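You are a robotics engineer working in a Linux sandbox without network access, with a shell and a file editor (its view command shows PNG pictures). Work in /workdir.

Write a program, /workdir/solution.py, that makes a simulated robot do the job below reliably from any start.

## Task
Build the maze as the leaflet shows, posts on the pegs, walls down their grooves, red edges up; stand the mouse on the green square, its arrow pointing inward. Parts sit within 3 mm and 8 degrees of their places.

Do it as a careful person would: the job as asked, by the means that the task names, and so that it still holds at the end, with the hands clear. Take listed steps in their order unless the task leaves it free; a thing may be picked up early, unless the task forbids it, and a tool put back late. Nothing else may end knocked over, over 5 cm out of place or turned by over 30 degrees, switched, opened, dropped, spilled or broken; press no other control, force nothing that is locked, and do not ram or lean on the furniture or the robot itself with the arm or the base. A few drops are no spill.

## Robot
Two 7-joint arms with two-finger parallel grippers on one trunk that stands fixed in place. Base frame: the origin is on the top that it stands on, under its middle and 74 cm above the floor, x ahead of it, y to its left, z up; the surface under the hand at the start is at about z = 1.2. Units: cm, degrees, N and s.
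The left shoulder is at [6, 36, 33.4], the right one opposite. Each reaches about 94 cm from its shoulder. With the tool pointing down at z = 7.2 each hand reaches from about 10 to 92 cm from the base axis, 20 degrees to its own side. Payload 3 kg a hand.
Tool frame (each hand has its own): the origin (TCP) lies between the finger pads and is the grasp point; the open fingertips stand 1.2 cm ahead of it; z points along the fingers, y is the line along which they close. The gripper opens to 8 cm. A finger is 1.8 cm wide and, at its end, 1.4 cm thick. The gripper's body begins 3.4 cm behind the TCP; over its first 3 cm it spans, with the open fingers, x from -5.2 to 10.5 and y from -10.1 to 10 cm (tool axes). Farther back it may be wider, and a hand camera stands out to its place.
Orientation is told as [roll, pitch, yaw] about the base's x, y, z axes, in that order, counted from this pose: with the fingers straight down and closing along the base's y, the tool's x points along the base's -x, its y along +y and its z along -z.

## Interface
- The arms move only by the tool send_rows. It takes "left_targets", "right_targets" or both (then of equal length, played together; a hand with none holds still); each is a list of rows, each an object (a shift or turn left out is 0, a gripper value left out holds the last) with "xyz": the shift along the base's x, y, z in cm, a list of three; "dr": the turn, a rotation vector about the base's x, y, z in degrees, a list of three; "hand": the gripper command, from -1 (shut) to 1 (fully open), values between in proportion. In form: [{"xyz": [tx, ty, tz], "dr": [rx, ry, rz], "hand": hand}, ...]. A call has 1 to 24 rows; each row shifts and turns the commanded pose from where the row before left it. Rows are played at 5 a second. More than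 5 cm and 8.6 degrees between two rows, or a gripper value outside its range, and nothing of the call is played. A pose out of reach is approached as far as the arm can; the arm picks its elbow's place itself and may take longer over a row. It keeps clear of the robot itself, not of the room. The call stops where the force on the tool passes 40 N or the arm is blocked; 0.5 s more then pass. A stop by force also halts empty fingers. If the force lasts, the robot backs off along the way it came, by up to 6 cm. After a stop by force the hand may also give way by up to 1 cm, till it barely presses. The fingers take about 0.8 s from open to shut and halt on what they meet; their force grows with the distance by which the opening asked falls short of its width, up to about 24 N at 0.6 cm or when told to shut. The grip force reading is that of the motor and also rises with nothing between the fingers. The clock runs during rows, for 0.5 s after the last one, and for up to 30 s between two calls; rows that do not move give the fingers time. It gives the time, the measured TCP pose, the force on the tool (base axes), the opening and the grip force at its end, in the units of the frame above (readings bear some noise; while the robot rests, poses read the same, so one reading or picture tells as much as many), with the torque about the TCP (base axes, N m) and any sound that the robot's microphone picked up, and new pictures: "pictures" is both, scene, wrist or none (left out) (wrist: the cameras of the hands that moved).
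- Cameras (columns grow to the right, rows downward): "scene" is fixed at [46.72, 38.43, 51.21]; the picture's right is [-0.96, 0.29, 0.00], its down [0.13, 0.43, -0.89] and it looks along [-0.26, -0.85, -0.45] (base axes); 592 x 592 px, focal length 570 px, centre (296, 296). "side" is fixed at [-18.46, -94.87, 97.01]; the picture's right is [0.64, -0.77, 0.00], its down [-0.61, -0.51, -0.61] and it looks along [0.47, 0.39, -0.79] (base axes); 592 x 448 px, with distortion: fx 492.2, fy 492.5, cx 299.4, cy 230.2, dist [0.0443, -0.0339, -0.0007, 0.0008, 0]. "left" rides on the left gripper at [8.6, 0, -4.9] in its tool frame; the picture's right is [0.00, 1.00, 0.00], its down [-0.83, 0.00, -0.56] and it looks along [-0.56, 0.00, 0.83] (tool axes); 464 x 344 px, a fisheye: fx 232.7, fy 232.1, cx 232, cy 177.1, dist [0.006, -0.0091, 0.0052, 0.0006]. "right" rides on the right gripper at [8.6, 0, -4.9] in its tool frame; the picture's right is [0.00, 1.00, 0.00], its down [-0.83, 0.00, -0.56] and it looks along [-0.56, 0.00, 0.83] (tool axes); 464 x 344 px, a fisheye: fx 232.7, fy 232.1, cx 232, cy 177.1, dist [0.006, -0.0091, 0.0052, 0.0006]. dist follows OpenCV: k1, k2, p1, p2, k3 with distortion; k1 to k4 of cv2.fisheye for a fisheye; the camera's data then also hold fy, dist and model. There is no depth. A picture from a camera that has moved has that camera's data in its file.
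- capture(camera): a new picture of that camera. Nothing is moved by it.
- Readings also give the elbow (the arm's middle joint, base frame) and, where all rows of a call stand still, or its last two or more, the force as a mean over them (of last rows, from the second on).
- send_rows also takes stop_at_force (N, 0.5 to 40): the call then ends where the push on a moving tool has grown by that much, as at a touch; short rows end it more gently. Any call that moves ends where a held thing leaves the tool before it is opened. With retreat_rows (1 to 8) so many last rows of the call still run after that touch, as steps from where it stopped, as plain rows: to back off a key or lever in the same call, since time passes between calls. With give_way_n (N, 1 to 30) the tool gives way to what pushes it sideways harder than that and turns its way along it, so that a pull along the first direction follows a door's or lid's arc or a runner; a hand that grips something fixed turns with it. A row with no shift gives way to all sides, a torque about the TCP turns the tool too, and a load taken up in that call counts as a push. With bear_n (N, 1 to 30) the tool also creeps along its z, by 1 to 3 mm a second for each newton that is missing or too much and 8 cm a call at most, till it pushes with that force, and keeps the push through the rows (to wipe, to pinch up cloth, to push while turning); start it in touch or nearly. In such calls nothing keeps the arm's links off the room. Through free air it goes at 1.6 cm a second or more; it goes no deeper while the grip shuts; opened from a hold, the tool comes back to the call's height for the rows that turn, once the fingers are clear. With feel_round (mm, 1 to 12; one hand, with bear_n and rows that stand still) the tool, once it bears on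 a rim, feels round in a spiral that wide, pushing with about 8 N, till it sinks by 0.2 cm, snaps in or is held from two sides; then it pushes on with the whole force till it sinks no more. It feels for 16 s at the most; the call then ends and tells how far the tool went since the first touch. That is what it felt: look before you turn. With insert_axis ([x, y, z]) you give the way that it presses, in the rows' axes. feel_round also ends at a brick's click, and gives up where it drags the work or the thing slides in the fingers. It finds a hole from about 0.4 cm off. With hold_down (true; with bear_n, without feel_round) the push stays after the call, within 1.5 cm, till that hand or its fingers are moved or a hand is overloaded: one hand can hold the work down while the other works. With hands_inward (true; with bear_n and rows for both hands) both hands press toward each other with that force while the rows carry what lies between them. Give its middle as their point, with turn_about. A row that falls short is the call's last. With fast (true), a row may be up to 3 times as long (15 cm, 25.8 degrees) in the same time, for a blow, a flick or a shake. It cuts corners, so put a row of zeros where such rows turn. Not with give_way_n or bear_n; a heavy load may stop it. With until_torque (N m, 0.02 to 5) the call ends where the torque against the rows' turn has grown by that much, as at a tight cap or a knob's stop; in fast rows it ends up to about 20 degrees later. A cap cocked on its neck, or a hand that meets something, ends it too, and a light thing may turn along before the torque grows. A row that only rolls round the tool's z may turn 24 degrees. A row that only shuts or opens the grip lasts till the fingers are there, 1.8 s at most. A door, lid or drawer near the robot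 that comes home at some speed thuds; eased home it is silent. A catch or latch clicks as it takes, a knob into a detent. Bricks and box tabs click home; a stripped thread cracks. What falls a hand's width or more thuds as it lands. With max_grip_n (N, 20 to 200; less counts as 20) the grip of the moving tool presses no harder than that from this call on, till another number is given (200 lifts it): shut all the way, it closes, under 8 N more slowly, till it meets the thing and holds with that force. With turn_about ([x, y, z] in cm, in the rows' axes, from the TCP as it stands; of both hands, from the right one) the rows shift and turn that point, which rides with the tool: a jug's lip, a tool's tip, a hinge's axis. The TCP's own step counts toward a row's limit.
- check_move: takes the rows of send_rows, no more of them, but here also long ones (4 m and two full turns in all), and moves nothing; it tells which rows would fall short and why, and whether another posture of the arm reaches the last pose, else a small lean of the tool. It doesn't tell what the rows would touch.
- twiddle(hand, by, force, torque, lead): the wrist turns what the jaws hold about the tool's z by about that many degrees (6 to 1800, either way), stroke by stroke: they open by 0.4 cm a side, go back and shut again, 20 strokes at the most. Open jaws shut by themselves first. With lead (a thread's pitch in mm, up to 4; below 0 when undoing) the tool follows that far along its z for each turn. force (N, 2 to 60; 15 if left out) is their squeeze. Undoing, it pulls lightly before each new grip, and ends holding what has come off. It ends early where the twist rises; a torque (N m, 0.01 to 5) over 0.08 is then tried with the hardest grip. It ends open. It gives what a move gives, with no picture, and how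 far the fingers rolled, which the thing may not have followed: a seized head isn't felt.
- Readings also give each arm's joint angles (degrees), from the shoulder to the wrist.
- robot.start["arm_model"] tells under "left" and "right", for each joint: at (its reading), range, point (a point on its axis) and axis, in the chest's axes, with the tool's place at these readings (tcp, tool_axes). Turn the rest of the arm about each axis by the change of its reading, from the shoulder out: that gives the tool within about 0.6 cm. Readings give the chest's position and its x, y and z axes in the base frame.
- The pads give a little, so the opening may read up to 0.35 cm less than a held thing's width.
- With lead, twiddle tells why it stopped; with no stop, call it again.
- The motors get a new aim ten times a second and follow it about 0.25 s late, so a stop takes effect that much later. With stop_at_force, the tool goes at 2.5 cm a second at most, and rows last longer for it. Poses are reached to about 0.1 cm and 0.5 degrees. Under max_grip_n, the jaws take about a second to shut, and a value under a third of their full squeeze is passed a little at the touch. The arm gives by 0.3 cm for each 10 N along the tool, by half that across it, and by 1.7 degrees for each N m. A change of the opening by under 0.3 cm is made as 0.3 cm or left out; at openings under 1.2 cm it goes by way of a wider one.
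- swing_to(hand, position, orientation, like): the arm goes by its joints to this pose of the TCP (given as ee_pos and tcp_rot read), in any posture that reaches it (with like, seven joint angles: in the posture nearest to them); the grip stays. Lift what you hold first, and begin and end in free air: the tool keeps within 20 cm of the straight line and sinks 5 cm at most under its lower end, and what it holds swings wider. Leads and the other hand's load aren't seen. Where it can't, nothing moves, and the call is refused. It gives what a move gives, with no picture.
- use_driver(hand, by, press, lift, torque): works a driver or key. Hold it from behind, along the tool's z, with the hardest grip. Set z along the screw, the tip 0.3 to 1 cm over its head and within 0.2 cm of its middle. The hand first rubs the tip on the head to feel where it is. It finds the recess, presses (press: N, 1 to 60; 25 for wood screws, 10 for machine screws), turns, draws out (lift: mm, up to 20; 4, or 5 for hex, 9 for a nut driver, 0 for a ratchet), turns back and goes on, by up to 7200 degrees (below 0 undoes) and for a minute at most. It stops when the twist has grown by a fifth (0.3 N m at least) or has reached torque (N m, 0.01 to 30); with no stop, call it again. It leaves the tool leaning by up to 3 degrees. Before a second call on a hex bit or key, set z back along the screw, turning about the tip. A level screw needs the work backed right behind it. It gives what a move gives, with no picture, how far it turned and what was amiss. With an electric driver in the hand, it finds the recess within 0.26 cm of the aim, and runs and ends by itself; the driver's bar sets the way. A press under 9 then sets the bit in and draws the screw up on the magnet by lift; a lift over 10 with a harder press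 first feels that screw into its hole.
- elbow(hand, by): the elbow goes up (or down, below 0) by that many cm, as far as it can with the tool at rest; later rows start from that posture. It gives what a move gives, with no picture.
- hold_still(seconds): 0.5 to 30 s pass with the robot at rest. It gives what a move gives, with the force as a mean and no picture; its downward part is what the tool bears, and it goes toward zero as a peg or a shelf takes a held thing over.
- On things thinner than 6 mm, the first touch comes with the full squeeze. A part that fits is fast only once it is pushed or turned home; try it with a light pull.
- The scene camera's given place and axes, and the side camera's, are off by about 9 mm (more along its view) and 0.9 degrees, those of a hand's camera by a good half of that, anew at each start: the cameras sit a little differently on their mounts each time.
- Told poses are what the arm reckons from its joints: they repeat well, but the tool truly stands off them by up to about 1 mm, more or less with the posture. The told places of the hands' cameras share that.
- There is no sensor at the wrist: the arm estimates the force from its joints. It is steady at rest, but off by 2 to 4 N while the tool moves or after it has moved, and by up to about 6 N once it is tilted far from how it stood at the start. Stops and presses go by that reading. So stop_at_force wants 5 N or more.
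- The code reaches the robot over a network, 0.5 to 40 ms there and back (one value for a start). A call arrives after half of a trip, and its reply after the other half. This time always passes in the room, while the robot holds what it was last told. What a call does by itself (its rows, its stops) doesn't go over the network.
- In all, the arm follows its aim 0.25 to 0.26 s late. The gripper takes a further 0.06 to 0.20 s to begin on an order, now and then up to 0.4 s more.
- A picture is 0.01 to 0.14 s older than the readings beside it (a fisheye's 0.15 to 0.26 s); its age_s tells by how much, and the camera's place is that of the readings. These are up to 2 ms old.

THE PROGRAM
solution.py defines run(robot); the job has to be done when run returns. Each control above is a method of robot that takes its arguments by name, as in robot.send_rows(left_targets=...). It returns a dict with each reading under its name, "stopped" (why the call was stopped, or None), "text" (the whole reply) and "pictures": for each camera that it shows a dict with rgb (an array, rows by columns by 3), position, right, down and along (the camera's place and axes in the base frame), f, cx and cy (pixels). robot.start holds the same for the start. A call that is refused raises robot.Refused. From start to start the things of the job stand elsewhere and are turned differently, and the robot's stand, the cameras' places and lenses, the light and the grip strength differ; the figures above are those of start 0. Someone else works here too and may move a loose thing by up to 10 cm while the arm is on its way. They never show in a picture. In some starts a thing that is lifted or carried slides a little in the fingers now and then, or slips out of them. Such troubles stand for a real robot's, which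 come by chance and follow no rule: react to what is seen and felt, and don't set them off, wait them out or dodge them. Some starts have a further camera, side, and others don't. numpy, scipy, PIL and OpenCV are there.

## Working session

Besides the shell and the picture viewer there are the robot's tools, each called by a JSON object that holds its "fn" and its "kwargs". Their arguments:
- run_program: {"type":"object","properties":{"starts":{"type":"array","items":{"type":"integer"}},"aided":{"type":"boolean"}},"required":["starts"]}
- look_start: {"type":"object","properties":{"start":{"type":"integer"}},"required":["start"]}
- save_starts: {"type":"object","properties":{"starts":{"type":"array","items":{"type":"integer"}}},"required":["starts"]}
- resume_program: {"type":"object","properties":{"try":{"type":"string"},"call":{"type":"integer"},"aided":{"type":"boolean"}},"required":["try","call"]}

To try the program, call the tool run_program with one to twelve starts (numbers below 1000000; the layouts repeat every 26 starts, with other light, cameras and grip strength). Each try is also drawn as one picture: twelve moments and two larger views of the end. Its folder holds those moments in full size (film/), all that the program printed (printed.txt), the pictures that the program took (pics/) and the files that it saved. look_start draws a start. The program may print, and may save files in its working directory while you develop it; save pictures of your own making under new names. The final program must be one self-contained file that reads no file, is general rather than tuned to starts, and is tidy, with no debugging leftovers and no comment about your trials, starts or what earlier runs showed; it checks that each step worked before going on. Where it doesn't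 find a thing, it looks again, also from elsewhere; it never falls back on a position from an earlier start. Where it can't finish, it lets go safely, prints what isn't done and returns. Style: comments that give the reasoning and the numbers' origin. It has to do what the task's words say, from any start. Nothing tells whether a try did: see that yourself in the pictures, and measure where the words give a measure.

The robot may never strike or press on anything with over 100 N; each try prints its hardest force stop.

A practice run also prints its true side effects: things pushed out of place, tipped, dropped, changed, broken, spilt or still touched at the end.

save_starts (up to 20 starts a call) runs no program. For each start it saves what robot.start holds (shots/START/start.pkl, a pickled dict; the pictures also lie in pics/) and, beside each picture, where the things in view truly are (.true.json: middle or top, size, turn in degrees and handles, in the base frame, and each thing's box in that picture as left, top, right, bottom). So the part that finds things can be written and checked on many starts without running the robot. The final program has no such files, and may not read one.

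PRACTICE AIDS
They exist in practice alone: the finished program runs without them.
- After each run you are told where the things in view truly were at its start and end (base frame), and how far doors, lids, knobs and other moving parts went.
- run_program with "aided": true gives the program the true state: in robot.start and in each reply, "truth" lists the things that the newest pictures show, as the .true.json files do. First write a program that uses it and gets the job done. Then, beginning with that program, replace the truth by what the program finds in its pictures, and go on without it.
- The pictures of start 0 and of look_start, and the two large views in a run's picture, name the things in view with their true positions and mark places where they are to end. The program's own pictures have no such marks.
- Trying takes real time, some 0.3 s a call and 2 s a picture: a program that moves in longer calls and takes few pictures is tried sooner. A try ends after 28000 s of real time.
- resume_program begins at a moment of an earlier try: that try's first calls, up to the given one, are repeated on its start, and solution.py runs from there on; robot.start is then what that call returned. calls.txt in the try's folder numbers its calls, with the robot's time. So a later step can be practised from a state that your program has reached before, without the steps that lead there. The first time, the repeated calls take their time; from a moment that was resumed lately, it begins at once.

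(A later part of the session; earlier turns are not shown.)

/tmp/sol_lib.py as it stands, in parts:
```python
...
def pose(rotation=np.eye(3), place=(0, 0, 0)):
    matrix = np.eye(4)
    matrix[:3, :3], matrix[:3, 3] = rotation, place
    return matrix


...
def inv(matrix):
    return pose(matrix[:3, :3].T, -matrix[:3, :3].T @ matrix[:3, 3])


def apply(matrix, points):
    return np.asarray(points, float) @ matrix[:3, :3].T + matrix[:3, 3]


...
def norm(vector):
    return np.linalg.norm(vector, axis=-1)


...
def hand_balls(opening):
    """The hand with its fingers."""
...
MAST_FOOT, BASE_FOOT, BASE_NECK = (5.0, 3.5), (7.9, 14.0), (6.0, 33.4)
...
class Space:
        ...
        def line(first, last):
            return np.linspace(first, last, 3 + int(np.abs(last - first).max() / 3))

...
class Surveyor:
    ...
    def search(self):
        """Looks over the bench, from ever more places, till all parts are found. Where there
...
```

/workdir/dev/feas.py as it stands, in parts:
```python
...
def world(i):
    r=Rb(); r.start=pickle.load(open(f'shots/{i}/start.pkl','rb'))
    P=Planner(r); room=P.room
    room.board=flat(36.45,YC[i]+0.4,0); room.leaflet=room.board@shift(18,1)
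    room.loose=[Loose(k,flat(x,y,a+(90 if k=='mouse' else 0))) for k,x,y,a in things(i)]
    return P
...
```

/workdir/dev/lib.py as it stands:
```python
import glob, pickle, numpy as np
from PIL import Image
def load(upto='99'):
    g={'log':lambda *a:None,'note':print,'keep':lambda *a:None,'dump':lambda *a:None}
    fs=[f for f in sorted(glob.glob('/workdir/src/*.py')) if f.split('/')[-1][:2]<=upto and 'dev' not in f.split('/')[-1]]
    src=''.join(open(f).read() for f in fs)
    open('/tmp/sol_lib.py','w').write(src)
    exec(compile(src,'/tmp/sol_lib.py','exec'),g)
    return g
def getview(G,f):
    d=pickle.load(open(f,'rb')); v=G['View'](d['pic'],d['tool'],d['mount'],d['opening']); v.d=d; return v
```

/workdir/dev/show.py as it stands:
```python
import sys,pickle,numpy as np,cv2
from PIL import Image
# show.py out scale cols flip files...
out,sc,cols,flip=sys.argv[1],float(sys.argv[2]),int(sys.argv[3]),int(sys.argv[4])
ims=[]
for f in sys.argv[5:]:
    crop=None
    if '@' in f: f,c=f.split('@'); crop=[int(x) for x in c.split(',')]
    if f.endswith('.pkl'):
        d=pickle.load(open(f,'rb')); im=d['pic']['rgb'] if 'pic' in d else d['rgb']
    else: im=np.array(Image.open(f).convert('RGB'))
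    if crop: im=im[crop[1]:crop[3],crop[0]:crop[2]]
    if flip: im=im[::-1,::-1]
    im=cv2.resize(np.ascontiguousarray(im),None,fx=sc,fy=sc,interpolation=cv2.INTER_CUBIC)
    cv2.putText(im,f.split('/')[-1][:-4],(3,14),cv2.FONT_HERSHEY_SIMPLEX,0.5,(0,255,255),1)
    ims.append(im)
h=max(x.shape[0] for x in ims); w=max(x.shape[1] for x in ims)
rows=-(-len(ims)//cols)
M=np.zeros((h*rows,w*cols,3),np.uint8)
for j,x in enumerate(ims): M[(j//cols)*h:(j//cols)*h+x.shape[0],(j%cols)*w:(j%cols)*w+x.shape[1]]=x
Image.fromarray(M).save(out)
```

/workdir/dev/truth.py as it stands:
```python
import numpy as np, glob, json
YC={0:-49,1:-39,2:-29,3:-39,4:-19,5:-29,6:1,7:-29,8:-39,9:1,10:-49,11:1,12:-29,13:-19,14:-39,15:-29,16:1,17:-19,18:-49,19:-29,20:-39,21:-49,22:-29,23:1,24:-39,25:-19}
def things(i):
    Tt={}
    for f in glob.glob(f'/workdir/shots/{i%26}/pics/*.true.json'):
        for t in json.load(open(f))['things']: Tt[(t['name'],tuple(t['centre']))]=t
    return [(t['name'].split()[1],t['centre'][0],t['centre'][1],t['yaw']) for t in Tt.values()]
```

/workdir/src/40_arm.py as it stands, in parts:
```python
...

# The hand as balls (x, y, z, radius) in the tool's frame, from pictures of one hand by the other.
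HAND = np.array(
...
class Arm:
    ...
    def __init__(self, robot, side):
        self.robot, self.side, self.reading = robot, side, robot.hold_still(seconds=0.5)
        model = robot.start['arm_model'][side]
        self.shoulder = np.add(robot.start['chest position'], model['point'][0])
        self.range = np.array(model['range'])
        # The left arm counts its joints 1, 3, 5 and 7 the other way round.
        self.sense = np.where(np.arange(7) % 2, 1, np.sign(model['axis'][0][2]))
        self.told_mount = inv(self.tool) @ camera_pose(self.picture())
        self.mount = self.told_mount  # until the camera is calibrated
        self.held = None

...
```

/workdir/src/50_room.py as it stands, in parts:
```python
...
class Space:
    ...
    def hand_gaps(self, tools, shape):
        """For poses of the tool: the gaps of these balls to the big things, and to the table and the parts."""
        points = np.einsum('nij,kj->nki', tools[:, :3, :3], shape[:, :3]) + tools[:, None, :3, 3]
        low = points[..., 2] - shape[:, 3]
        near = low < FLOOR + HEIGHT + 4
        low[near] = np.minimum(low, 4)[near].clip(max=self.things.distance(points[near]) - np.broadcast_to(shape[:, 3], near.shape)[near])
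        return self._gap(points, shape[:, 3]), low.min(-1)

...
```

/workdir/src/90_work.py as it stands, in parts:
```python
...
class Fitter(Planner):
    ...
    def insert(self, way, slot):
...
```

{"fn": "run_program", "kwargs": {"starts": [0,21]}}

```text
start 0: the program ran to its end; ended at 711 s after 980 calls; force stops 1, the hardest at 40 N; side effects: none; picture: runs/021_start0/film.png
truly, at the start (base frame, cm): maze post middle [51.6, -80.0, 1.8], turned -19.0 degrees; maze post middle [30.4, -25.6, 1.8], turned -57.0 degrees; maze post middle [20.8, -73.6, 1.8], turned 103.0 degrees; maze post middle [54.2, -19.0, 1.8], turned 35.0 degrees; maze post middle [46.2, -94.4, 1.8], turned 18.0 degrees; maze post middle [50.4, -22.0, 1.8], turned 39.0 degrees; maze wall middle [6.1, -19.0, 1.8], turned 135.0 degrees; maze wall middle [48.0, -73.2, 1.8], turned 56.0 degrees; maze wall middle [17.7, -8.3, 1.8], turned -4.0 degrees; maze wall middle [13.3, -65.3, 1.8], turned 90.0 degrees; maze wall middle [17.5, -24.5, 1.8], turned 141.0 degrees; maze wall middle [18.6, -88.2, 1.8], turned -62.0 degrees; maze wall middle [30.4, -7.7, 1.8], turned -13.0 degrees; maze wall middle [31.6, -79.3, 1.8], turned -105.0 degrees; maze wall middle [34.8, -14.9, 1.8], turned 140.0 degrees; robot mouse middle [7.3, -73.3, 1.1], turned -149.0 degrees
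truly, at the end (base frame, cm): maze post middle [51.6, -80.0, 1.8], turned -19.0 degrees; maze post middle [30.4, -25.6, 1.8], turned -57.0 degrees; maze post middle [20.8, -73.6, 1.8], turned 103.0 degrees; maze post middle [54.2, -19.0, 1.8], turned 35.0 degrees; maze post middle [46.2, -94.4, 1.8], turned 18.0 degrees; maze post middle [50.4, -22.0, 1.8], turned 39.0 degrees; maze wall middle [6.1, -19.0, 1.8], turned 135.0 degrees; maze wall middle [48.0, -73.2, 1.8], turned 56.0 degrees; maze wall middle [17.7, -8.3, 1.8], turned -4.0 degrees; maze wall middle [13.3, -65.3, 1.8], turned 90.0 degrees; maze wall middle [17.5, -24.5, 1.8], turned 141.0 degrees; maze wall middle [18.6, -88.2, 1.8], turned -62.0 degrees; maze wall middle [30.4, -7.7, 1.8], turned -13.0 degrees; maze wall middle [31.6, -79.3, 1.8], turned -105.0 degrees; maze wall middle [34.8, -14.9, 1.8], turned 140.0 degrees; robot mouse middle [7.3, -73.3, 1.1], turned -149.0 degrees

start 21: the program ran to its end; ended at 699 s after 1236 calls; force stops 2, the hardest at 61 N; side effects: gb scrap was pushed out of place; picture: runs/021_start21/film.png
truly, at the start (base frame, cm): maze post middle [23.2, -80.8, 1.8], turned 0.0 degrees; maze post middle [32.4, -20.4, 1.8], turned -19.0 degrees; maze post middle [22.5, -74.8, 1.8], turned 48.0 degrees; maze post middle [45.6, -9.3, 1.8], turned -161.0 degrees; maze post middle [6.3, -61.0, 1.8], turned -112.0 degrees; maze post middle [22.5, -16.2, 1.8], turned 68.0 degrees; maze wall middle [7.4, -10.4, 1.8], turned 83.0 degrees; maze wall middle [33.6, -72.9, 1.8], turned -164.0 degrees; maze wall middle [42.6, -25.6, 1.8], turned 3.0 degrees; maze wall middle [40.1, -84.3, 1.8], turned 114.0 degrees; maze wall middle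 [60.0, -17.3, 1.8], turned -144.0 degrees; maze wall middle [53.9, -73.1, 1.8], turned -162.0 degrees; maze wall middle [17.4, -20.6, 1.8], turned -73.0 degrees; maze wall middle [53.8, -81.2, 1.8], turned -37.0 degrees; maze wall middle [35.4, -15.3, 1.8], turned 4.0 degrees; robot mouse middle [7.9, -73.1, 1.1], turned -42.0 degrees
truly, at the end (base frame, cm): maze post middle [23.2, -80.8, 1.8], turned 0.0 degrees; maze post middle [32.4, -20.4, 1.8], turned -19.0 degrees; maze post middle [22.5, -74.8, 1.8], turned 48.0 degrees; maze post middle [45.6, -9.3, 1.8], turned -161.0 degrees; maze post middle [6.3, -61.0, 1.8], turned -112.0 degrees; maze post middle [22.5, -16.2, 1.8], turned 68.0 degrees; maze wall middle [7.4, -10.4, 1.8], turned 83.0 degrees; maze wall middle [33.6, -72.9, 1.8], turned -164.0 degrees; maze wall middle [42.6, -25.6, 1.8], turned 3.0 degrees; maze wall middle [40.1, -84.3, 1.8], turned 114.0 degrees; maze wall middle [60.0, -17.3, 1.8], turned -144.0 degrees; maze wall middle [53.9, -73.1, 1.8], turned -162.0 degrees; maze wall middle [17.4, -20.6, 1.8], turned -73.0 degrees; maze wall middle [53.8, -81.2, 1.8], turned -37.0 degrees; maze wall middle [35.4, -15.3, 1.8], turned 4.0 degrees; robot mouse middle [7.9, -73.1, 1.1], turned -42.0 degrees
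```

```bash
cd /workdir && grep -n -B3 -A2 "STOP" runs/021_start0/log.txt runs/021_start21/log.txt | grep -v "  #" | cut -c1-330 | head -40; wc -l runs/021_start*/probe.txt; head -c 1200 runs/021_start0/probe.txt
```

```text
runs/021_start0/log.txt-382-    674.0 l rows [16.62, 48.71, 14.05] [-30.1, 56.1, 48.5] F[2.3, 0.8, -0.9] w4.0 g0.2 j[-15, 0, -52, 160, 14, 80, -13] 
runs/021_start0/log.txt-383-    677.3 l swing(3) [30.22, 64.16, 12.41] [-36.8, 28.7, 113.2] F[-0.2, -0.8, -0.4] w4.0 g0.1 j[12, -5, -73, 160, 86, 38, -17] 
runs/021_start0/log.txt-384-    679.5 l swing(6) [20.54, 56.72, 8.5] [-2.7, 14.3, -168.5] F[1.2, 0.4, -0.5] w4.0 g0.1 j[44, -10, -97, 161, 151, -6, -14] 
runs/021_start0/log.txt:385:    681.2 l swing(35) [28.9, 38.69, 9.02] [7.5, 25.0, 143.4] F[-5.4, 8.3, 3.2] w4.03 g0.7 j[69, -34, -89, 165, 136, -12, -17] STOP stopped (left hand): the force on the tool passed its limit at 40 N (the readings are from after the stop); the commanded pose is now the measured one
runs/021_start0/log.txt-387-    682.2 l rows [28.99, 38.59, 8.97] [7.7, 25.3, 143.6] F[1.6, -0.9, -1.3] w2.03 g0.1 j[69, -34, -90, 165, 135, -12, -17] 
--
runs/021_start21/log.txt-221-    358.5 l rows [34.07, 61.28, 13.47] [44.4, 15.5, -18.6] F[-0.4, 2.0, -1.2] w2.0 g0.2 j[-115, -53, 91, 170, -40, -14, 1] 
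runs/021_start21/log.txt:224:    359.3 l rows [34.07, 61.24, 13.39] [44.0, 15.6, -19.0] F[-2.5, 1.1, -0.4] w2.0 g0.0 j[-116, -52, 91, 170, -40, -14, 1] STOP stopped in row 2 (left hand): the arm was blocked (arm near the robot's body); the commanded pose is now the measured one
--
runs/021_start21/log.txt-240-    363.4 l rows [30.17, 61.05, 10.07] [39.3, 30.6, -28.7] F[-0.9, 1.8, 0.8] w2.0 g0.0 j[-118, -61, 99, 171, -44, -17, -4] 
runs/021_start21/log.txt:242:    364.1 l rows [30.15, 61.05, 10.04] [39.3, 30.6, -28.7] F[-1.1, 1.7, 0.6] w2.0 g0.0 j[-118, -61, 99, 171, -44, -17, -4] STOP stopped in row 1 (left hand): the arm was blocked (arm near the robot's body); the commanded pose is now the measured one
--
runs/021_start21/log.txt-252-    366.5 l rows [27.53, 61.8, 8.89] [38.9, 39.2, -28.8] F[0.5, -3.6, 10.5] w2.0 g0.1 j[-118, -65, 103, 171, -44, -13, -4] 
runs/021_start21/log.txt:254:    367.5 l rows [27.05, 62.01, 8.9] [39.1, 40.7, -28.9] F[-0.8, 1.5, 3.1] w2.0 g0.0 j[-118, -66, 104, 172, -44, -13, -4] STOP stopped in row 1 (left hand): the force on the tool passed its limit at 40 N (the readings are from after the stop); the commanded pose is now the measured one
--
runs/021_start21/log.txt-261-    369.2 l rows [26.46, 60.9, 8.32] [32.4, 49.0, -41.5] F[-0.9, 2.3, 1.1] w2.0 g0.1 j[-114, -70, 106, 172, -47, -13, -8] 
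runs/021_start21/log.txt:264:    369.9 l rows [26.49, 60.92, 8.33] [32.4, 49.0, -41.4] F[-1.0, 2.4, 1.2] w2.0 g0.1 j[-114, -70, 106, 172, -47, -13, -8] STOP stopped in row 1 (left hand): the arm was blocked (arm near the robot's body); the commanded pose is now the measured one
runs/021_start21/log.txt:265:    371.7 l swing(33) [23.49, 63.21, 7.47] [34.8, 67.7, -39.8] F[-0.5, 2.2, -0.3] w2.0 g0.1 j[-117, -72, 114, 166, -66, 6, 9] STOP stopped (left hand): the arm was blocked (arm near the robot's body); the commanded pose is now the measured one
runs/021_start21/log.txt-267-    372.8 l rows [23.48, 63.21, 7.47] [34.8, 67.7, -39.8] F[-0.5, 2.2, -0.2] w0.0 g31.0 j[-117, -72, 114, 166, -66, 6, 9] 
--
runs/021_start21/log.txt:420:    555.8 l rows [31.06, 36.74, 4.03] [-9.9, 41.3, -134.3] F[-2.1, 2.4, -0.2] w0.0 g0.0 j[47, 10, -30, 170, -102, 37, -12] STOP stopped in row 3 (left hand): the force on the tool passed its limit at 61 N (the readings are from after the stop); the commanded pose is now the measured one
runs/021_start21/log.txt-421-    558.6 l swing(5) [27.86, 5.51, 13.4] [38.2, 40.3, -154.8] F[-0.6, 2.3, -2.1] w0.0 g0.1 j[91, -7, -30, 166, -130, 40, 14] 
--
runs/021_start21/log.txt-432-    562.3 l rows [30.33, 18.07, 7.58] [2.4, 31.5, -177.7] F[-2.3, -1.7, -1.6] w0.0 g0.1 j[91, 0, -56, 166, -129, 21, -16] 
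runs/021_start21/log.txt:434:    563.5 l rows [30.35, 18.15, 7.53] [1.8, 31.5, -178.0] F[-2.7, -0.4, -1.5] w0.0 g0.0 j[91, 1, -55, 166, -128, 21, -17] STOP stopped in row 1 (left hand): the arm was blocked (arm near the robot's body); the commanded pose is now the measured one
runs/021_start21/log.txt-436-    564.7 l rows [30.35, 18.16, 7.53] [1.8, 31.5, -178.0] F[-2.7, -0.4, -1.5] w4.0 g0.1 j[91, 1, -55, 166, -128, 21, -17] 
--
runs/021_start21/log.txt-492-    605.0 l rows [25.11, 9.68, 18.24] [32.9, 53.4, -154.7] F[-1.3, -0.1, -1.3] w7.5 g0.0 j[0, -63, 80, 165, -125, -7, 41] 
runs/021_start21/log.txt:494:    606.0 l rows [25.27, 10.83, 17.46] [28.8, 55.2, -158.1] F[-0.1, 0.8, -3.4] w7.5 g0.0 j[-1, -64, 82, 166, -124, -7, 40] STOP stopped in row 2 (left hand): the arm was blocked (arm near the robot's body); the commanded pose is now the measured one
--
runs/021_start21/log.txt-499-    606.9 l rows [25.75, 10.53, 17.88] [31.4, 56.3, -155.4] F[-2.4, 0.5, -2.9] w7.5 g0.1 j[-1, -66, 83, 165, -123, -7, 40] 
runs/021_start21/log.txt:501:    607.7 l rows [25.79, 10.48, 17.88] [32.0, 56.4, -154.9] F[-1.9, 1.2, -2.6] w7.5 g0.1 j[-1, -66, 83, 165, -123, -7, 40] STOP stopped in row 1 (left hand): the arm was blocked (arm near the robot's body); the commanded pose is now the measured one
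runs/021_start21/log.txt:506:    608.5 l rows [25.79, 10.49, 17.88] [32.0, 56.4, -154.9] F[-1.5, 1.2, -3.1] w7.5 g0.2 j[-1, -66, 83, 165, -123, -7, 40] STOP stopped in row 1 (left hand): the arm was blocked (arm near the robot's body); the commanded pose is now the measured one
runs/021_start21/log.txt:511:    609.2 l rows [25.79, 10.48, 17.88] [32.0, 56.4, -154.9] F[-1.6, 1.2, -3.0] w7.5 g0.0 j[-1, -66, 83, 165, -123, -7, 40] STOP stopped in row 1 (left hand): the arm was blocked (arm near the robot's body); the commanded pose is now the measured one
runs/021_start21/log.txt-513-    610.4 l rows [25.79, 10.48, 17.88] [32.0, 56.4, -154.9] F[-1.5, 1.2, -3.1] w4.0 g0.0 j[-1, -66, 83, 165, -123, -7, 40] 
   580 runs/021_start0/probe.txt
   594 runs/021_start21/probe.txt
  1174 total
('right', 4.0, [[-0.04735, 0.99551, -0.08202], [0.49775, 0.09471, 0.86213], [0.86603, 0.0, -0.5]], -1.0619247139127541, 2, 12.199999999999747, [50.4, 21.0, 28.8, 130.7, 158.5, 27.9, 1.5], "right hand would fall short: row 20, 21, 22, 23, 24 (row 20: the arm would meet the robot's body; short by 0.5 cm and 0.0 degrees; no clear posture reaches the last pose from here; it does with the tool turned by [30.0, 3.0, 0.0] degrees about the base axes)")
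('right', 4.0, [[-0.04735, 0.99551, -0.08202], [0.49775, 0.09471, 0.86213], [0.86603, 0.0, -0.5]], -1.0619247139127541, 4, 12.199999999999747, [50.4, 21.0, 28.8, 130.7, 158.5, 27.9, 1.5], "right hand would fall short: row 14, 15, 16, 17, 18, 19, 20, 21, 22, 23, 24 (row 14: the arm would meet the robot's body; short by 0.5 cm and 0.0 degrees; no clear posture reaches the last pose from here)")
('right', 4.0, [[-0.04735, 0.99551, -0.08202], [0.49775, 0.09471, 0.86213], [0.86603, 0.0, -0.5]], -1.0619247139127541, 6, 12.199999999999747, [50.4, 21.0, 28.8, 130.7, 158.5, 27.9, 1.5], "right hand would fall short: row 14, 15, 16, 17, 18, 19, 20, 21, 22, 23, 24 (row 14: the arm would meet the robot's body; short by 0.5 cm and 0.0 degrees; no clear p
```

View /workdir/runs/021_start21/film.png

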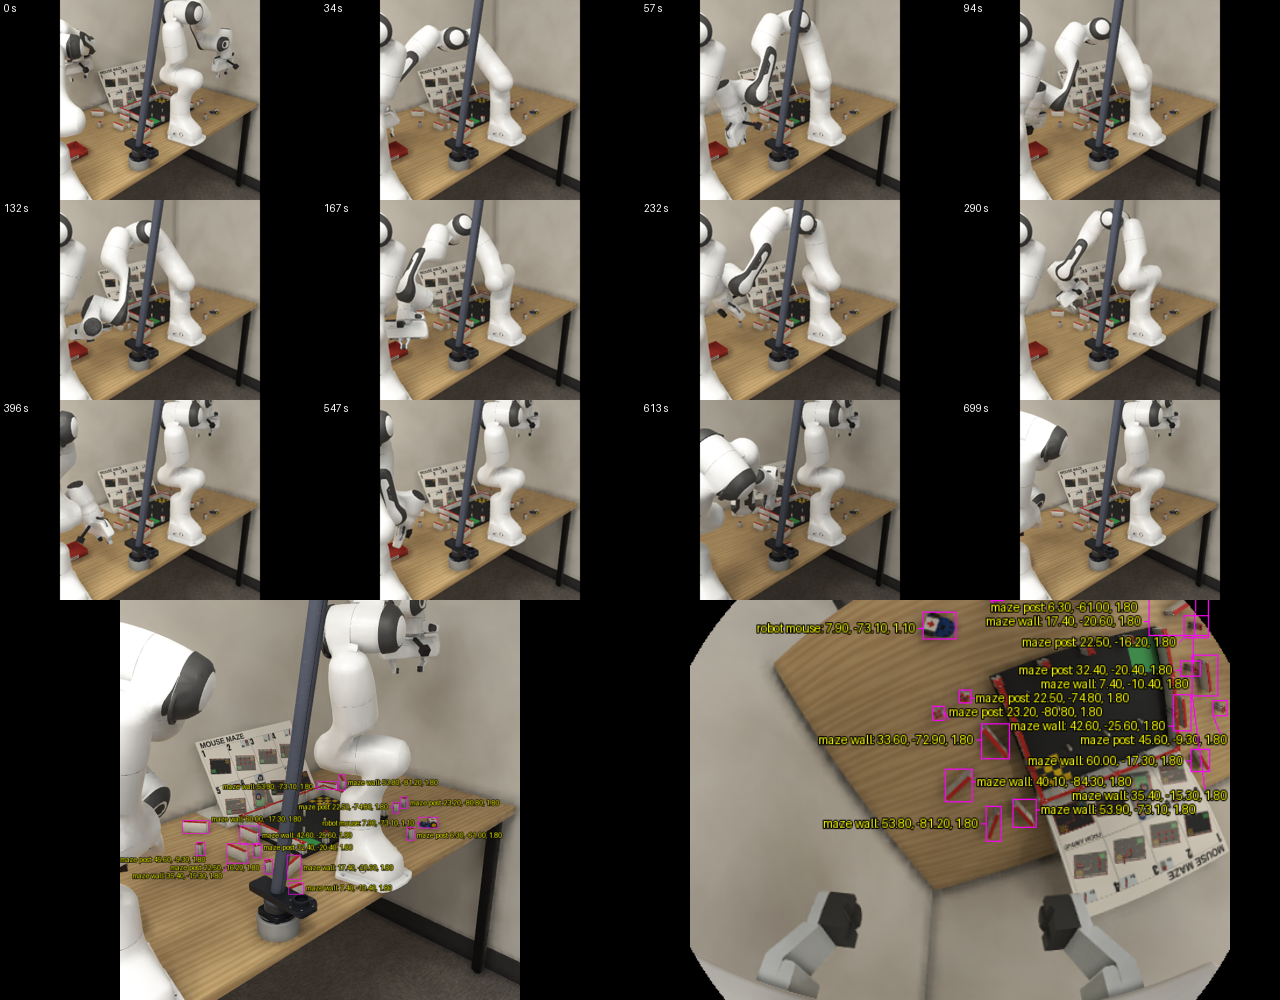

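```bash
cd /workdir && ls shots/0 shots/0/pics; for i in $(seq 0 25); do ls shots/$i/pics | grep -c side.png; done | tr '\n' ' '; python - <<'E'
import json,glob
for i in (0,21,1,2,4,6):
    names={}
    for f in glob.glob(f'/workdir/shots/{i}/pics/*.true.json'):
        d=json.load(open(f))
        for t in (d if isinstance(d,list) else d.get('things',d)):
            if 'maze' not in str(t) and 'mouse' not in str(t): print(i,str(t)[:200])
E
python dev/show.py /tmp/a.png 1.1 2 0 shots/0/pics/000_side.png shots/0/pics/000_scene.png shots/21/pics/000_scene.png shots/21/pics/000_left.png
```

```text
shots/0:
pics
start.pkl

shots/0/pics:
000_left.json
000_left.png
000_left.true.json
000_right.json
000_right.png
000_right.true.json
000_scene.json
000_scene.png
000_scene.true.json
000_side.json
000_side.png
000_side.true.json
1 1 1 1 1 1 1 1 1 1 1 1 1 1 1 1 1 1 1 1 1 1 1 1 1 1 
```

View /tmp/a.png

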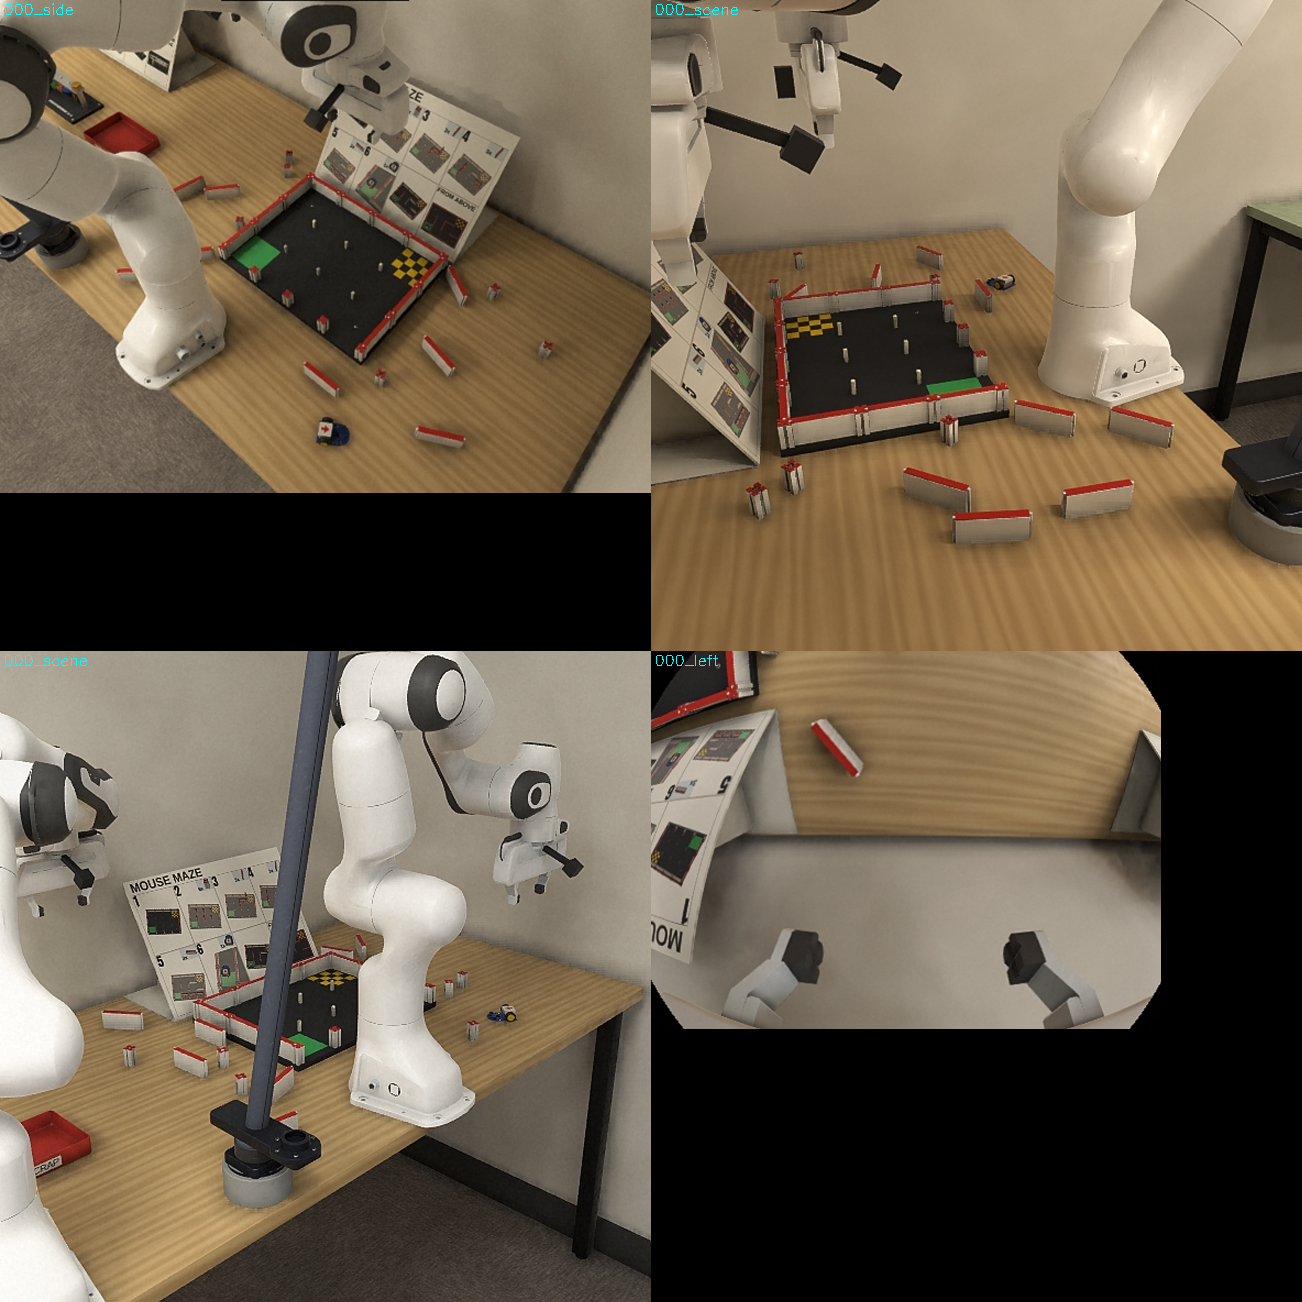

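```bash
cd /workdir && export OMP_NUM_THREADS=1; cat > /tmp/g.py <<'E'
import sys,pickle; sys.path.insert(0,'dev')
import numpy as np, cv2
from PIL import Image
from truth import *
def top(i,cam,z=2.0):
    p=pickle.load(open(f'shots/{i}/start.pkl','rb'))['pictures'][cam]
    xs,ys=np.meshgrid(np.arange(80,-10,-0.4),np.arange(135,35,-0.4)+YC[i],indexing='ij')
    P=np.stack([xs,ys,xs*0+z],-1)-p['position']; c=P@np.array([p['right'],p['down'],p['along']]).T
    u=c[...,0]/c[...,2]*p['f']+p['cx']; v=c[...,1]/c[...,2]*p.get('fy',p['f'])+p['cy']
    u[c[...,2]<0]=-9
    return cv2.remap(p['rgb'],u.astype(np.float32),v.astype(np.float32),cv2.INTER_LINEAR)
ims=[]
for i in range(26):
    for cam in ('side','scene'):
        im=top(i,cam); 
        red=((im[...,0].astype(int)>2.2*im[...,1].astype(int))&(im[...,0]>70)).sum()
        if red>250 and len(ims)<15:
            for y in (55,66,85): cv2.line(im,(int((135-y)/.4),0),(int((135-y)/.4),224),(0,255,255),1)
            for x in (41.4,16.4): cv2.line(im,(0,int((80-x)/.4)),(250,int((80-x)/.4)),(0,255,255),1)
            cv2.putText(im,f'{i} {cam} {YC[i]}',(3,14),cv2.FONT_HERSHEY_SIMPLEX,0.5,(0,255,0),1); ims.append(im)
while len(ims)%5: ims.append(ims[0]*0)
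Image.fromarray(np.vstack([np.hstack(ims[k:k+5]) for k in range(0,len(ims),5)])).save('/tmp/a.png')
E
python /tmp/g.py
```

```text
(no output)
```

View /tmp/a.png

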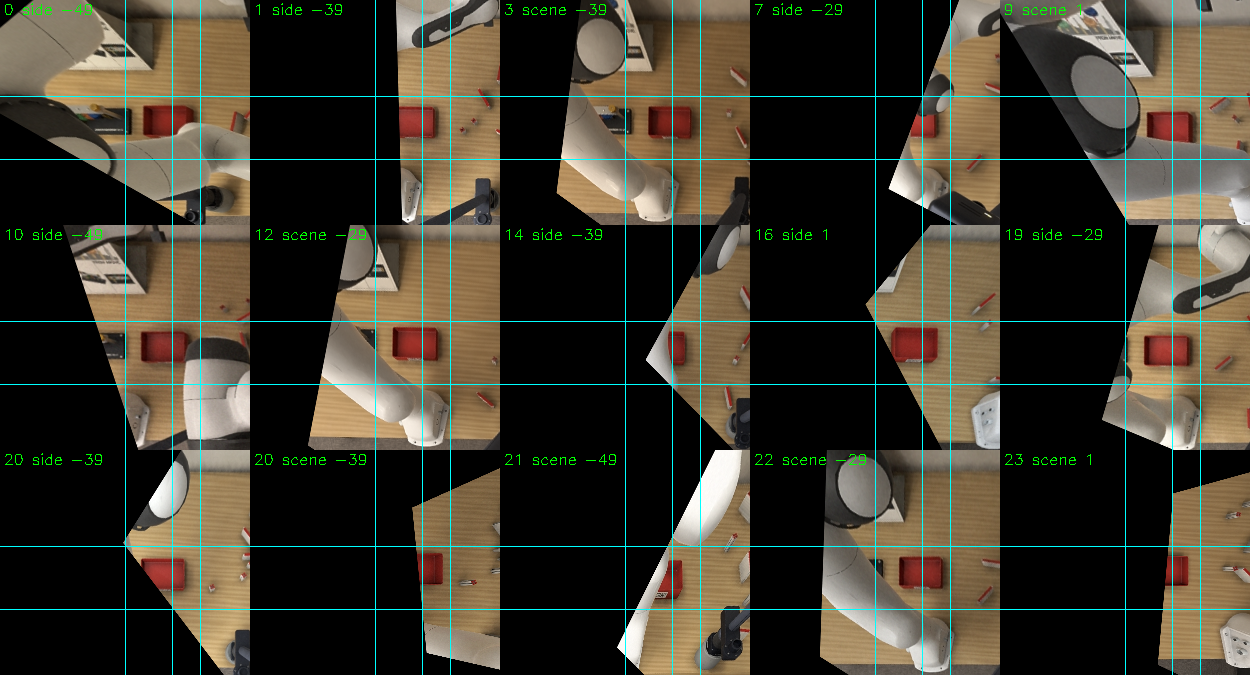

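```bash
cd /workdir && export OMP_NUM_THREADS=1; cat > dev/t21.py <<'E'
import sys,re; sys.path.insert(0,'dev')
from lib import *
G=load('50'); globals().update(G)
names=np.array(['edge']*22+['end']*4+['body']*14+['back']*4+['cam','stalk']+['wrist']*4+['finger']*48)
BASE=np.array([6.,36.])
def data():
    out=[]
    for f in glob.glob('runs/021_start*/probe.txt'):
        for l in open(f):
            side,op,R,az,z,r0,q,text=eval(l)
            m=re.search(r"\(row (\d+): ([^;]*); short by ([\d.]+) cm",text)
            if not m: out.append((side,op,np.array(R),az,z,r0,r0-2.35,'free')); continue
            k=int(m.group(1))
            if k==1 or 'body' not in m.group(2): continue
            r=r0+3.4-0.25*(k-1)+float(m.group(3))
            out.append((side,op,np.array(R),az,z,r0,r,'nopost' if 'no clear posture' in text else 'other'))
    return out
def tool_at(d,r): return pose(d[2],np.r_[BASE+r*np.array([np.cos(d[3]),np.sin(d[3])]),d[4]])
if __name__=='__main__':
    D=data(); print(len(D),{k:sum(d[7]==k for d in D) for k in ('free','nopost','other')})
    rows=[]
    for d in D:
        if d[7]!='nopost': continue
        sh=hand_balls(d[1]); p=apply(tool_at(d,d[6]),sh[:,:3]); gs=[]
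        for rad,top in (BASE_FOOT,BASE_NECK):
            ac,ov=norm(p[:,:2]-BASE)-rad,p[:,2]-top
            gs.append(np.where(ov>0,np.hypot(np.maximum(ac,0),ov),ac)-sh[:,3]-2)
        g=np.min(gs,0); k=g.argmin()
        rows.append((names[k],g[k],norm(p[k,:2]-BASE)-sh[k,3],p[k,2],np.degrees(np.arctan2(*(p[k,:2]-BASE)[::-1])),d[1],d[0]))
    for n in dict.fromkeys(names):
        print(n)
        for z0,z1 in ((-9,3),(3,6),(6,9),(9,12),(12,15),(15,18),(18,22),(22,40)):
            g=np.array([r[1] for r in rows if r[0]==n and z0<=r[3]<z1])
            if len(g): print('   z',z0,z1,len(g),np.percentile(g,[0,25,50,75,100]).round(1))
E
python dev/t21.py
```

```text
948 {'free': 529, 'nopost': 418, 'other': 1}
edge
   z 3 6 8 [-1.4 -0.5 -0.2 -0.   0.2]
   z 6 9 20 [-1.4 -0.3 -0.1  0.2  0.3]
   z 9 12 30 [-1.4 -0.3 -0.1  0.2  0.3]
   z 12 15 19 [-0.3 -0.2  0.1  0.3  2.3]
   z 15 18 5 [-1.2  0.2  0.3  2.   2.3]
   z 18 22 1 [-0.9 -0.9 -0.9 -0.9 -0.9]
   z 22 40 4 [-1.1 -0.5  0.8  2.   2.4]
end
   z 3 6 5 [-1.5 -1.2 -1.2  0.   0.3]
   z 6 9 32 [-1.2 -0.1  0.   0.2  0.8]
   z 9 12 37 [-1.2 -0.1  0.   0.1  0.5]
   z 12 15 34 [-1.2 -0.1  0.1  0.1  1. ]
   z 18 22 1 [1.2 1.2 1.2 1.2 1.2]
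   z 22 40 2 [-0.9 -0.4  0.2  0.7  1.2]
body
   z 3 6 5 [-0.1  0.6  1.4  1.5  1.6]
   z 6 9 17 [-0.4  0.6  0.8  1.4  1.6]
   z 9 12 14 [-0.4  0.   0.7  1.1  1.5]
   z 12 15 14 [-0.5 -0.3 -0.1  0.8  1.6]
   z 15 18 2 [0.3 0.5 0.6 0.8 0.9]
   z 22 40 3 [0.6 0.9 1.1 1.8 2.5]
back
   z 6 9 3 [-0.4 -0.4 -0.4  0.   0.4]
   z 9 12 4 [-0.4  0.2  0.4  0.4  0.4]
   z 12 15 2 [0.3 0.4 0.4 0.4 0.4]
cam
   z 3 6 7 [-0.6 -0.5 -0.4  0.1  0.3]
   z 6 9 12 [-0.6 -0.3  0.   0.1  0.3]
   z 9 12 23 [-0.6 -0.4 -0.   0.1  0.3]
   z 12 15 22 [-1.9 -0.5 -0.1  0.   0.1]
   z 15 18 11 [-1.6 -0.5 -0.3 -0.1  0.4]
   z 18 22 1 [0.4 0.4 0.4 0.4 0.4]
   z 22 40 6 [-1.8 -1.4 -0.9 -0.6  0.7]
stalk
wrist
   z 6 9 2 [-0.   0.   0.   0.1  0.1]
   z 9 12 5 [-0.3  0.1  0.1  0.1  0.1]
   z 12 15 13 [-0.8 -0.1  0.1  0.6  0.9]
   z 15 18 18 [0.  0.2 0.5 1.3 2.6]
   z 18 22 8 [-1.6 -1.2 -0.7 -0.1  0.3]
   z 22 40 5 [-0.8 -0.  -0.   1.4  2.8]
finger
   z -9 3 4 [-1.1 -0.9 -0.7 -0.6 -0.6]
   z 3 6 5 [-0.4  0.6  0.7  0.7  0.7]
   z 6 9 11 [-0.4  0.6  0.7  0.7  0.7]
   z 18 22 3 [-1.5 -1.5 -1.5 -1.3 -1.2]
```

```bash
cd /workdir && export OMP_NUM_THREADS=1; cut -d'"' -f2- runs/021_start0/probe.txt | sed 's/.*\], .\(right\|left\) hand/\1 hand/' | cut -c1-60 | sed 's/[0-9]\+/N/g' | sort | uniq -c | sort -rn | head -6; cat > dev/t22.py <<'E'
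from t21 import *
D=[d for d in data() if d[7]=='nopost']
ZS=np.arange(0,1.001,1/24)
def bd(p,lo,hi):
    b=np.abs(p-(np.add(lo,hi))/2)-(np.subtract(hi,lo))/2
    return norm(np.maximum(b,0))+np.minimum(b.max(-1),0)
T=np.array([inv(tool_at(d,d[6])) for d in D]); OP=np.array([d[1] for d in D])
P0=dict(R=9.9,a=3,b=12,Rn=8,bx=2.3,by=10.1,b0=-3.4,b1=-6.7,ux=3.1,uy=10,u0=-6,u1=-10.5,fx=1,ft=1.6,fz=1.2,fr=2.6,kx=-5.5,ky=1.6,k0=-4.3,k1=-8.2,cx=9.3,cz=-6.2,cr=2.4,wr=4.6,w0=-13.5,sy=-6.3,sr=2.6,fo=1.0)
def gaps(v,T=T,OP=OP):
    globals().update({'p_'+k:x for k,x in zip(P0,v)})
    ax=np.r_[np.c_[np.tile(BASE,(25,1)),p_a+(p_b-p_a)*ZS],np.c_[np.tile(BASE,(25,1)),14+19.4*ZS]]; rad=np.repeat([p_R,p_Rn],25)
    p=np.einsum('nij,kj->nki',T[:,:3,:3],ax)+T[:,None,:3,3]
    f=p.copy(); f[...,1]=np.abs(f[...,1])-(p_fo*OP[:,None]+(1-p_fo)*8)/2
    w=p.copy(); w[...,2]-=np.clip(w[...,2],-23,p_w0)
    g=[bd(p,(-p_bx,-p_by,p_b1),(p_bx,p_by,p_b0)),bd(p,(-p_ux,-p_uy,p_u1),(p_ux,p_uy,p_u0)),bd(f,(-p_fx,0,-0.6),(p_fx,p_ft,p_fz)),bd(f,(-p_fx,0,-3.4),(p_fx,p_fr,-1.6)),
       bd(p,(p_kx,-p_ky,p_k1),(0,p_ky,p_k0)),norm(p-(p_cx,0,p_cz))-p_cr,norm(w)-p_wr,norm(p-(0,p_sy,-13.5))-p_sr]
    return (np.array(g)-rad).min(-1)
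if __name__=='__main__':
    v0=np.array(list(P0.values()),float)
    r=least_squares(lambda v:np.r_[gaps(v).min(0)/0.2,(v-v0)/1.5],v0,loss='cauchy')
    print({k:round(float(x),2) for k,x in zip(P0,r.x)})
    g=gaps(r.x); m=g.min(0); print(np.percentile(m,[0,2,10,25,50,75,90,98,100]).round(2))
    for k,n in enumerate('body upper tip root back cam wrist side'.split()):
        s=m[g.argmin(0)==k]; print(n,len(s),np.percentile(s,[0,25,50,75,100]).round(1) if len(s) else '')
E
cd dev && cd .. && PYTHONPATH=dev python dev/t22.py
```

```text
    169 right hand would fall short: row N, N, N, N, N, N, N,
     50 left hand would fall short: row N, N, N, N, N, N, N, 
     30 ('right', N.N, [[-N.N, N.N, -N.N], [N.N, N.N
     30 ('right', N.N, [[-N.N, -N.N, -N.N], [-N.N, N
     20 ('right', N.N, [[N.N, N.N, N.N], [N.N, -N.N
     20 ('right', N.N, [[N.N, N.N, -N.N], [N.N, -N.NTraceback (most recent call last):
  File "/workdir/dev/t22.py", line 1, in <module>
    from t21 import *
  File "/workdir/dev/t21.py", line 3, in <module>
    G=load('50'); globals().update(G)
  File "/workdir/dev/lib.py", line 8, in load
    exec(compile(src,'/tmp/sol_lib.py','exec'),g)
    ~~~~^^^^^^^^^^^^^^^^^^^^^^^^^^^^^^^^^^^^^^^^^
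  File "/tmp/sol_lib.py", line 5, in <module>
    import cv2
ModuleNotFoundError: No module named 'cv2'
```

```bash
cd /workdir && export OMP_NUM_THREADS=1; grep -v "fall short" runs/021_start0/probe.txt | sed 's/.*\], .//' | cut -c1-200 | sed 's/[0-9]\+/N/g' | sort | uniq -c | sort -rn | head -6; python dev/t22.py; python - <<'E'
import sys; sys.path.insert(0,'dev')
from t21 import *
for side in ('right','left'):
    D=[d for d in data() if d[0]==side]
    print(side,len(D),sum(d[7]=='free' for d in D),[ (z,sum(d[7]=='free' and d[4]==z for d in D)) for z in (2,4,6,8,10,12,14,17,20)])
    print([(round(np.degrees(d[3])),d[4],round(d[5],1)) for d in D if d[7]=='free'][::12])
E
```

```text
    255 every row is in reach')
{'R': 11.1, 'a': 5.82, 'b': 13.94, 'Rn': 8.58, 'bx': 1.29, 'by': 9.37, 'b0': -4.6, 'b1': -7.14, 'ux': -0.11, 'uy': 8.7, 'u0': -6.0, 'u1': -12.12, 'fx': 0.37, 'ft': 1.4, 'fz': 0.81, 'fr': 2.6, 'kx': -3.95, 'ky': 2.25, 'k0': -4.35, 'k1': -8.23, 'cx': 9.6, 'cz': -7.41, 'cr': 1.0, 'wr': 3.3, 'w0': -13.5, 'sy': -4.39, 'sr': 2.93, 'fo': 1.13}
[-2.34 -1.43 -0.82 -0.15 -0.01  0.09  0.4   1.98  3.34]
body 209 [-2.3 -0.1 -0.   0.1  2.2]
upper 46 [-0.9 -0.1  0.   0.2  3.3]
tip 33 [-2.1 -0.7 -0.   0.1  3.1]
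root 0 
back 10 [-0.3 -0.1  0.   0.   0.7]
cam 72 [-1.3 -0.2  0.   0.1  1.8]
wrist 22 [-1.8 -0.8 -0.1  0.3  2.4]
side 26 [-0.8 -0.2  0.   0.6  1.3]
right 621 372 [(2, 4), (4, 3), (6, 2), (8, 7), (10, 78), (12, 88), (14, 90), (17, 89), (20, 11)]
[(-33, 14, 18.2), (-52, 17, 19.0), (-69, 14, 15.8), (-51, 8, 16.4), (-47, 10, 26.0), (-60, 17, 27.2), (-46, 17, 16.8), (-77, 14, 21.3), (-69, 17, 12.3), (-48, 8, 28.6), (-67, 8, 14.2), (-79, 17, 19.3), (-44, 12, 14.1), (-73, 14, 28.2), (-38, 14, 24.9), (-33, 14, 18.9), (-83, 14, 17.0), (-58, 12, 19.3), (-58, 12, 11.8), (-47, 10, 22.9), (-42, 17, 14.5), (-78, 10, 23.6), (-49, 10, 18.0), (-69, 10, 23.4), (-89, 12, 24.0), (-70, 12, 16.7), (-64, 17, 16.2), (-71, 17, 19.3), (-91, 17, 21.6), (-91, 20, 19.5), (-74, 12, 21.7)]
left 327 157 [(2, 1), (4, 2), (6, 2), (8, 2), (10, 38), (12, 40), (14, 37), (17, 30), (20, 5)]
[(-82, 10, 20.9), (60, 10, 20.3), (-81, 12, 21.6), (58, 10, 20.4), (-78, 10, 17.9), (-28, 14, 20.5), (55, 17, 12.2), (27, 10, 21.0), (-64, 10, 22.9), (-16, 20, 21.3), (-54, 17, 22.2), (-84, 14, 15.0), (59, 10, 19.7), (-47, 17, 16.1)]
```

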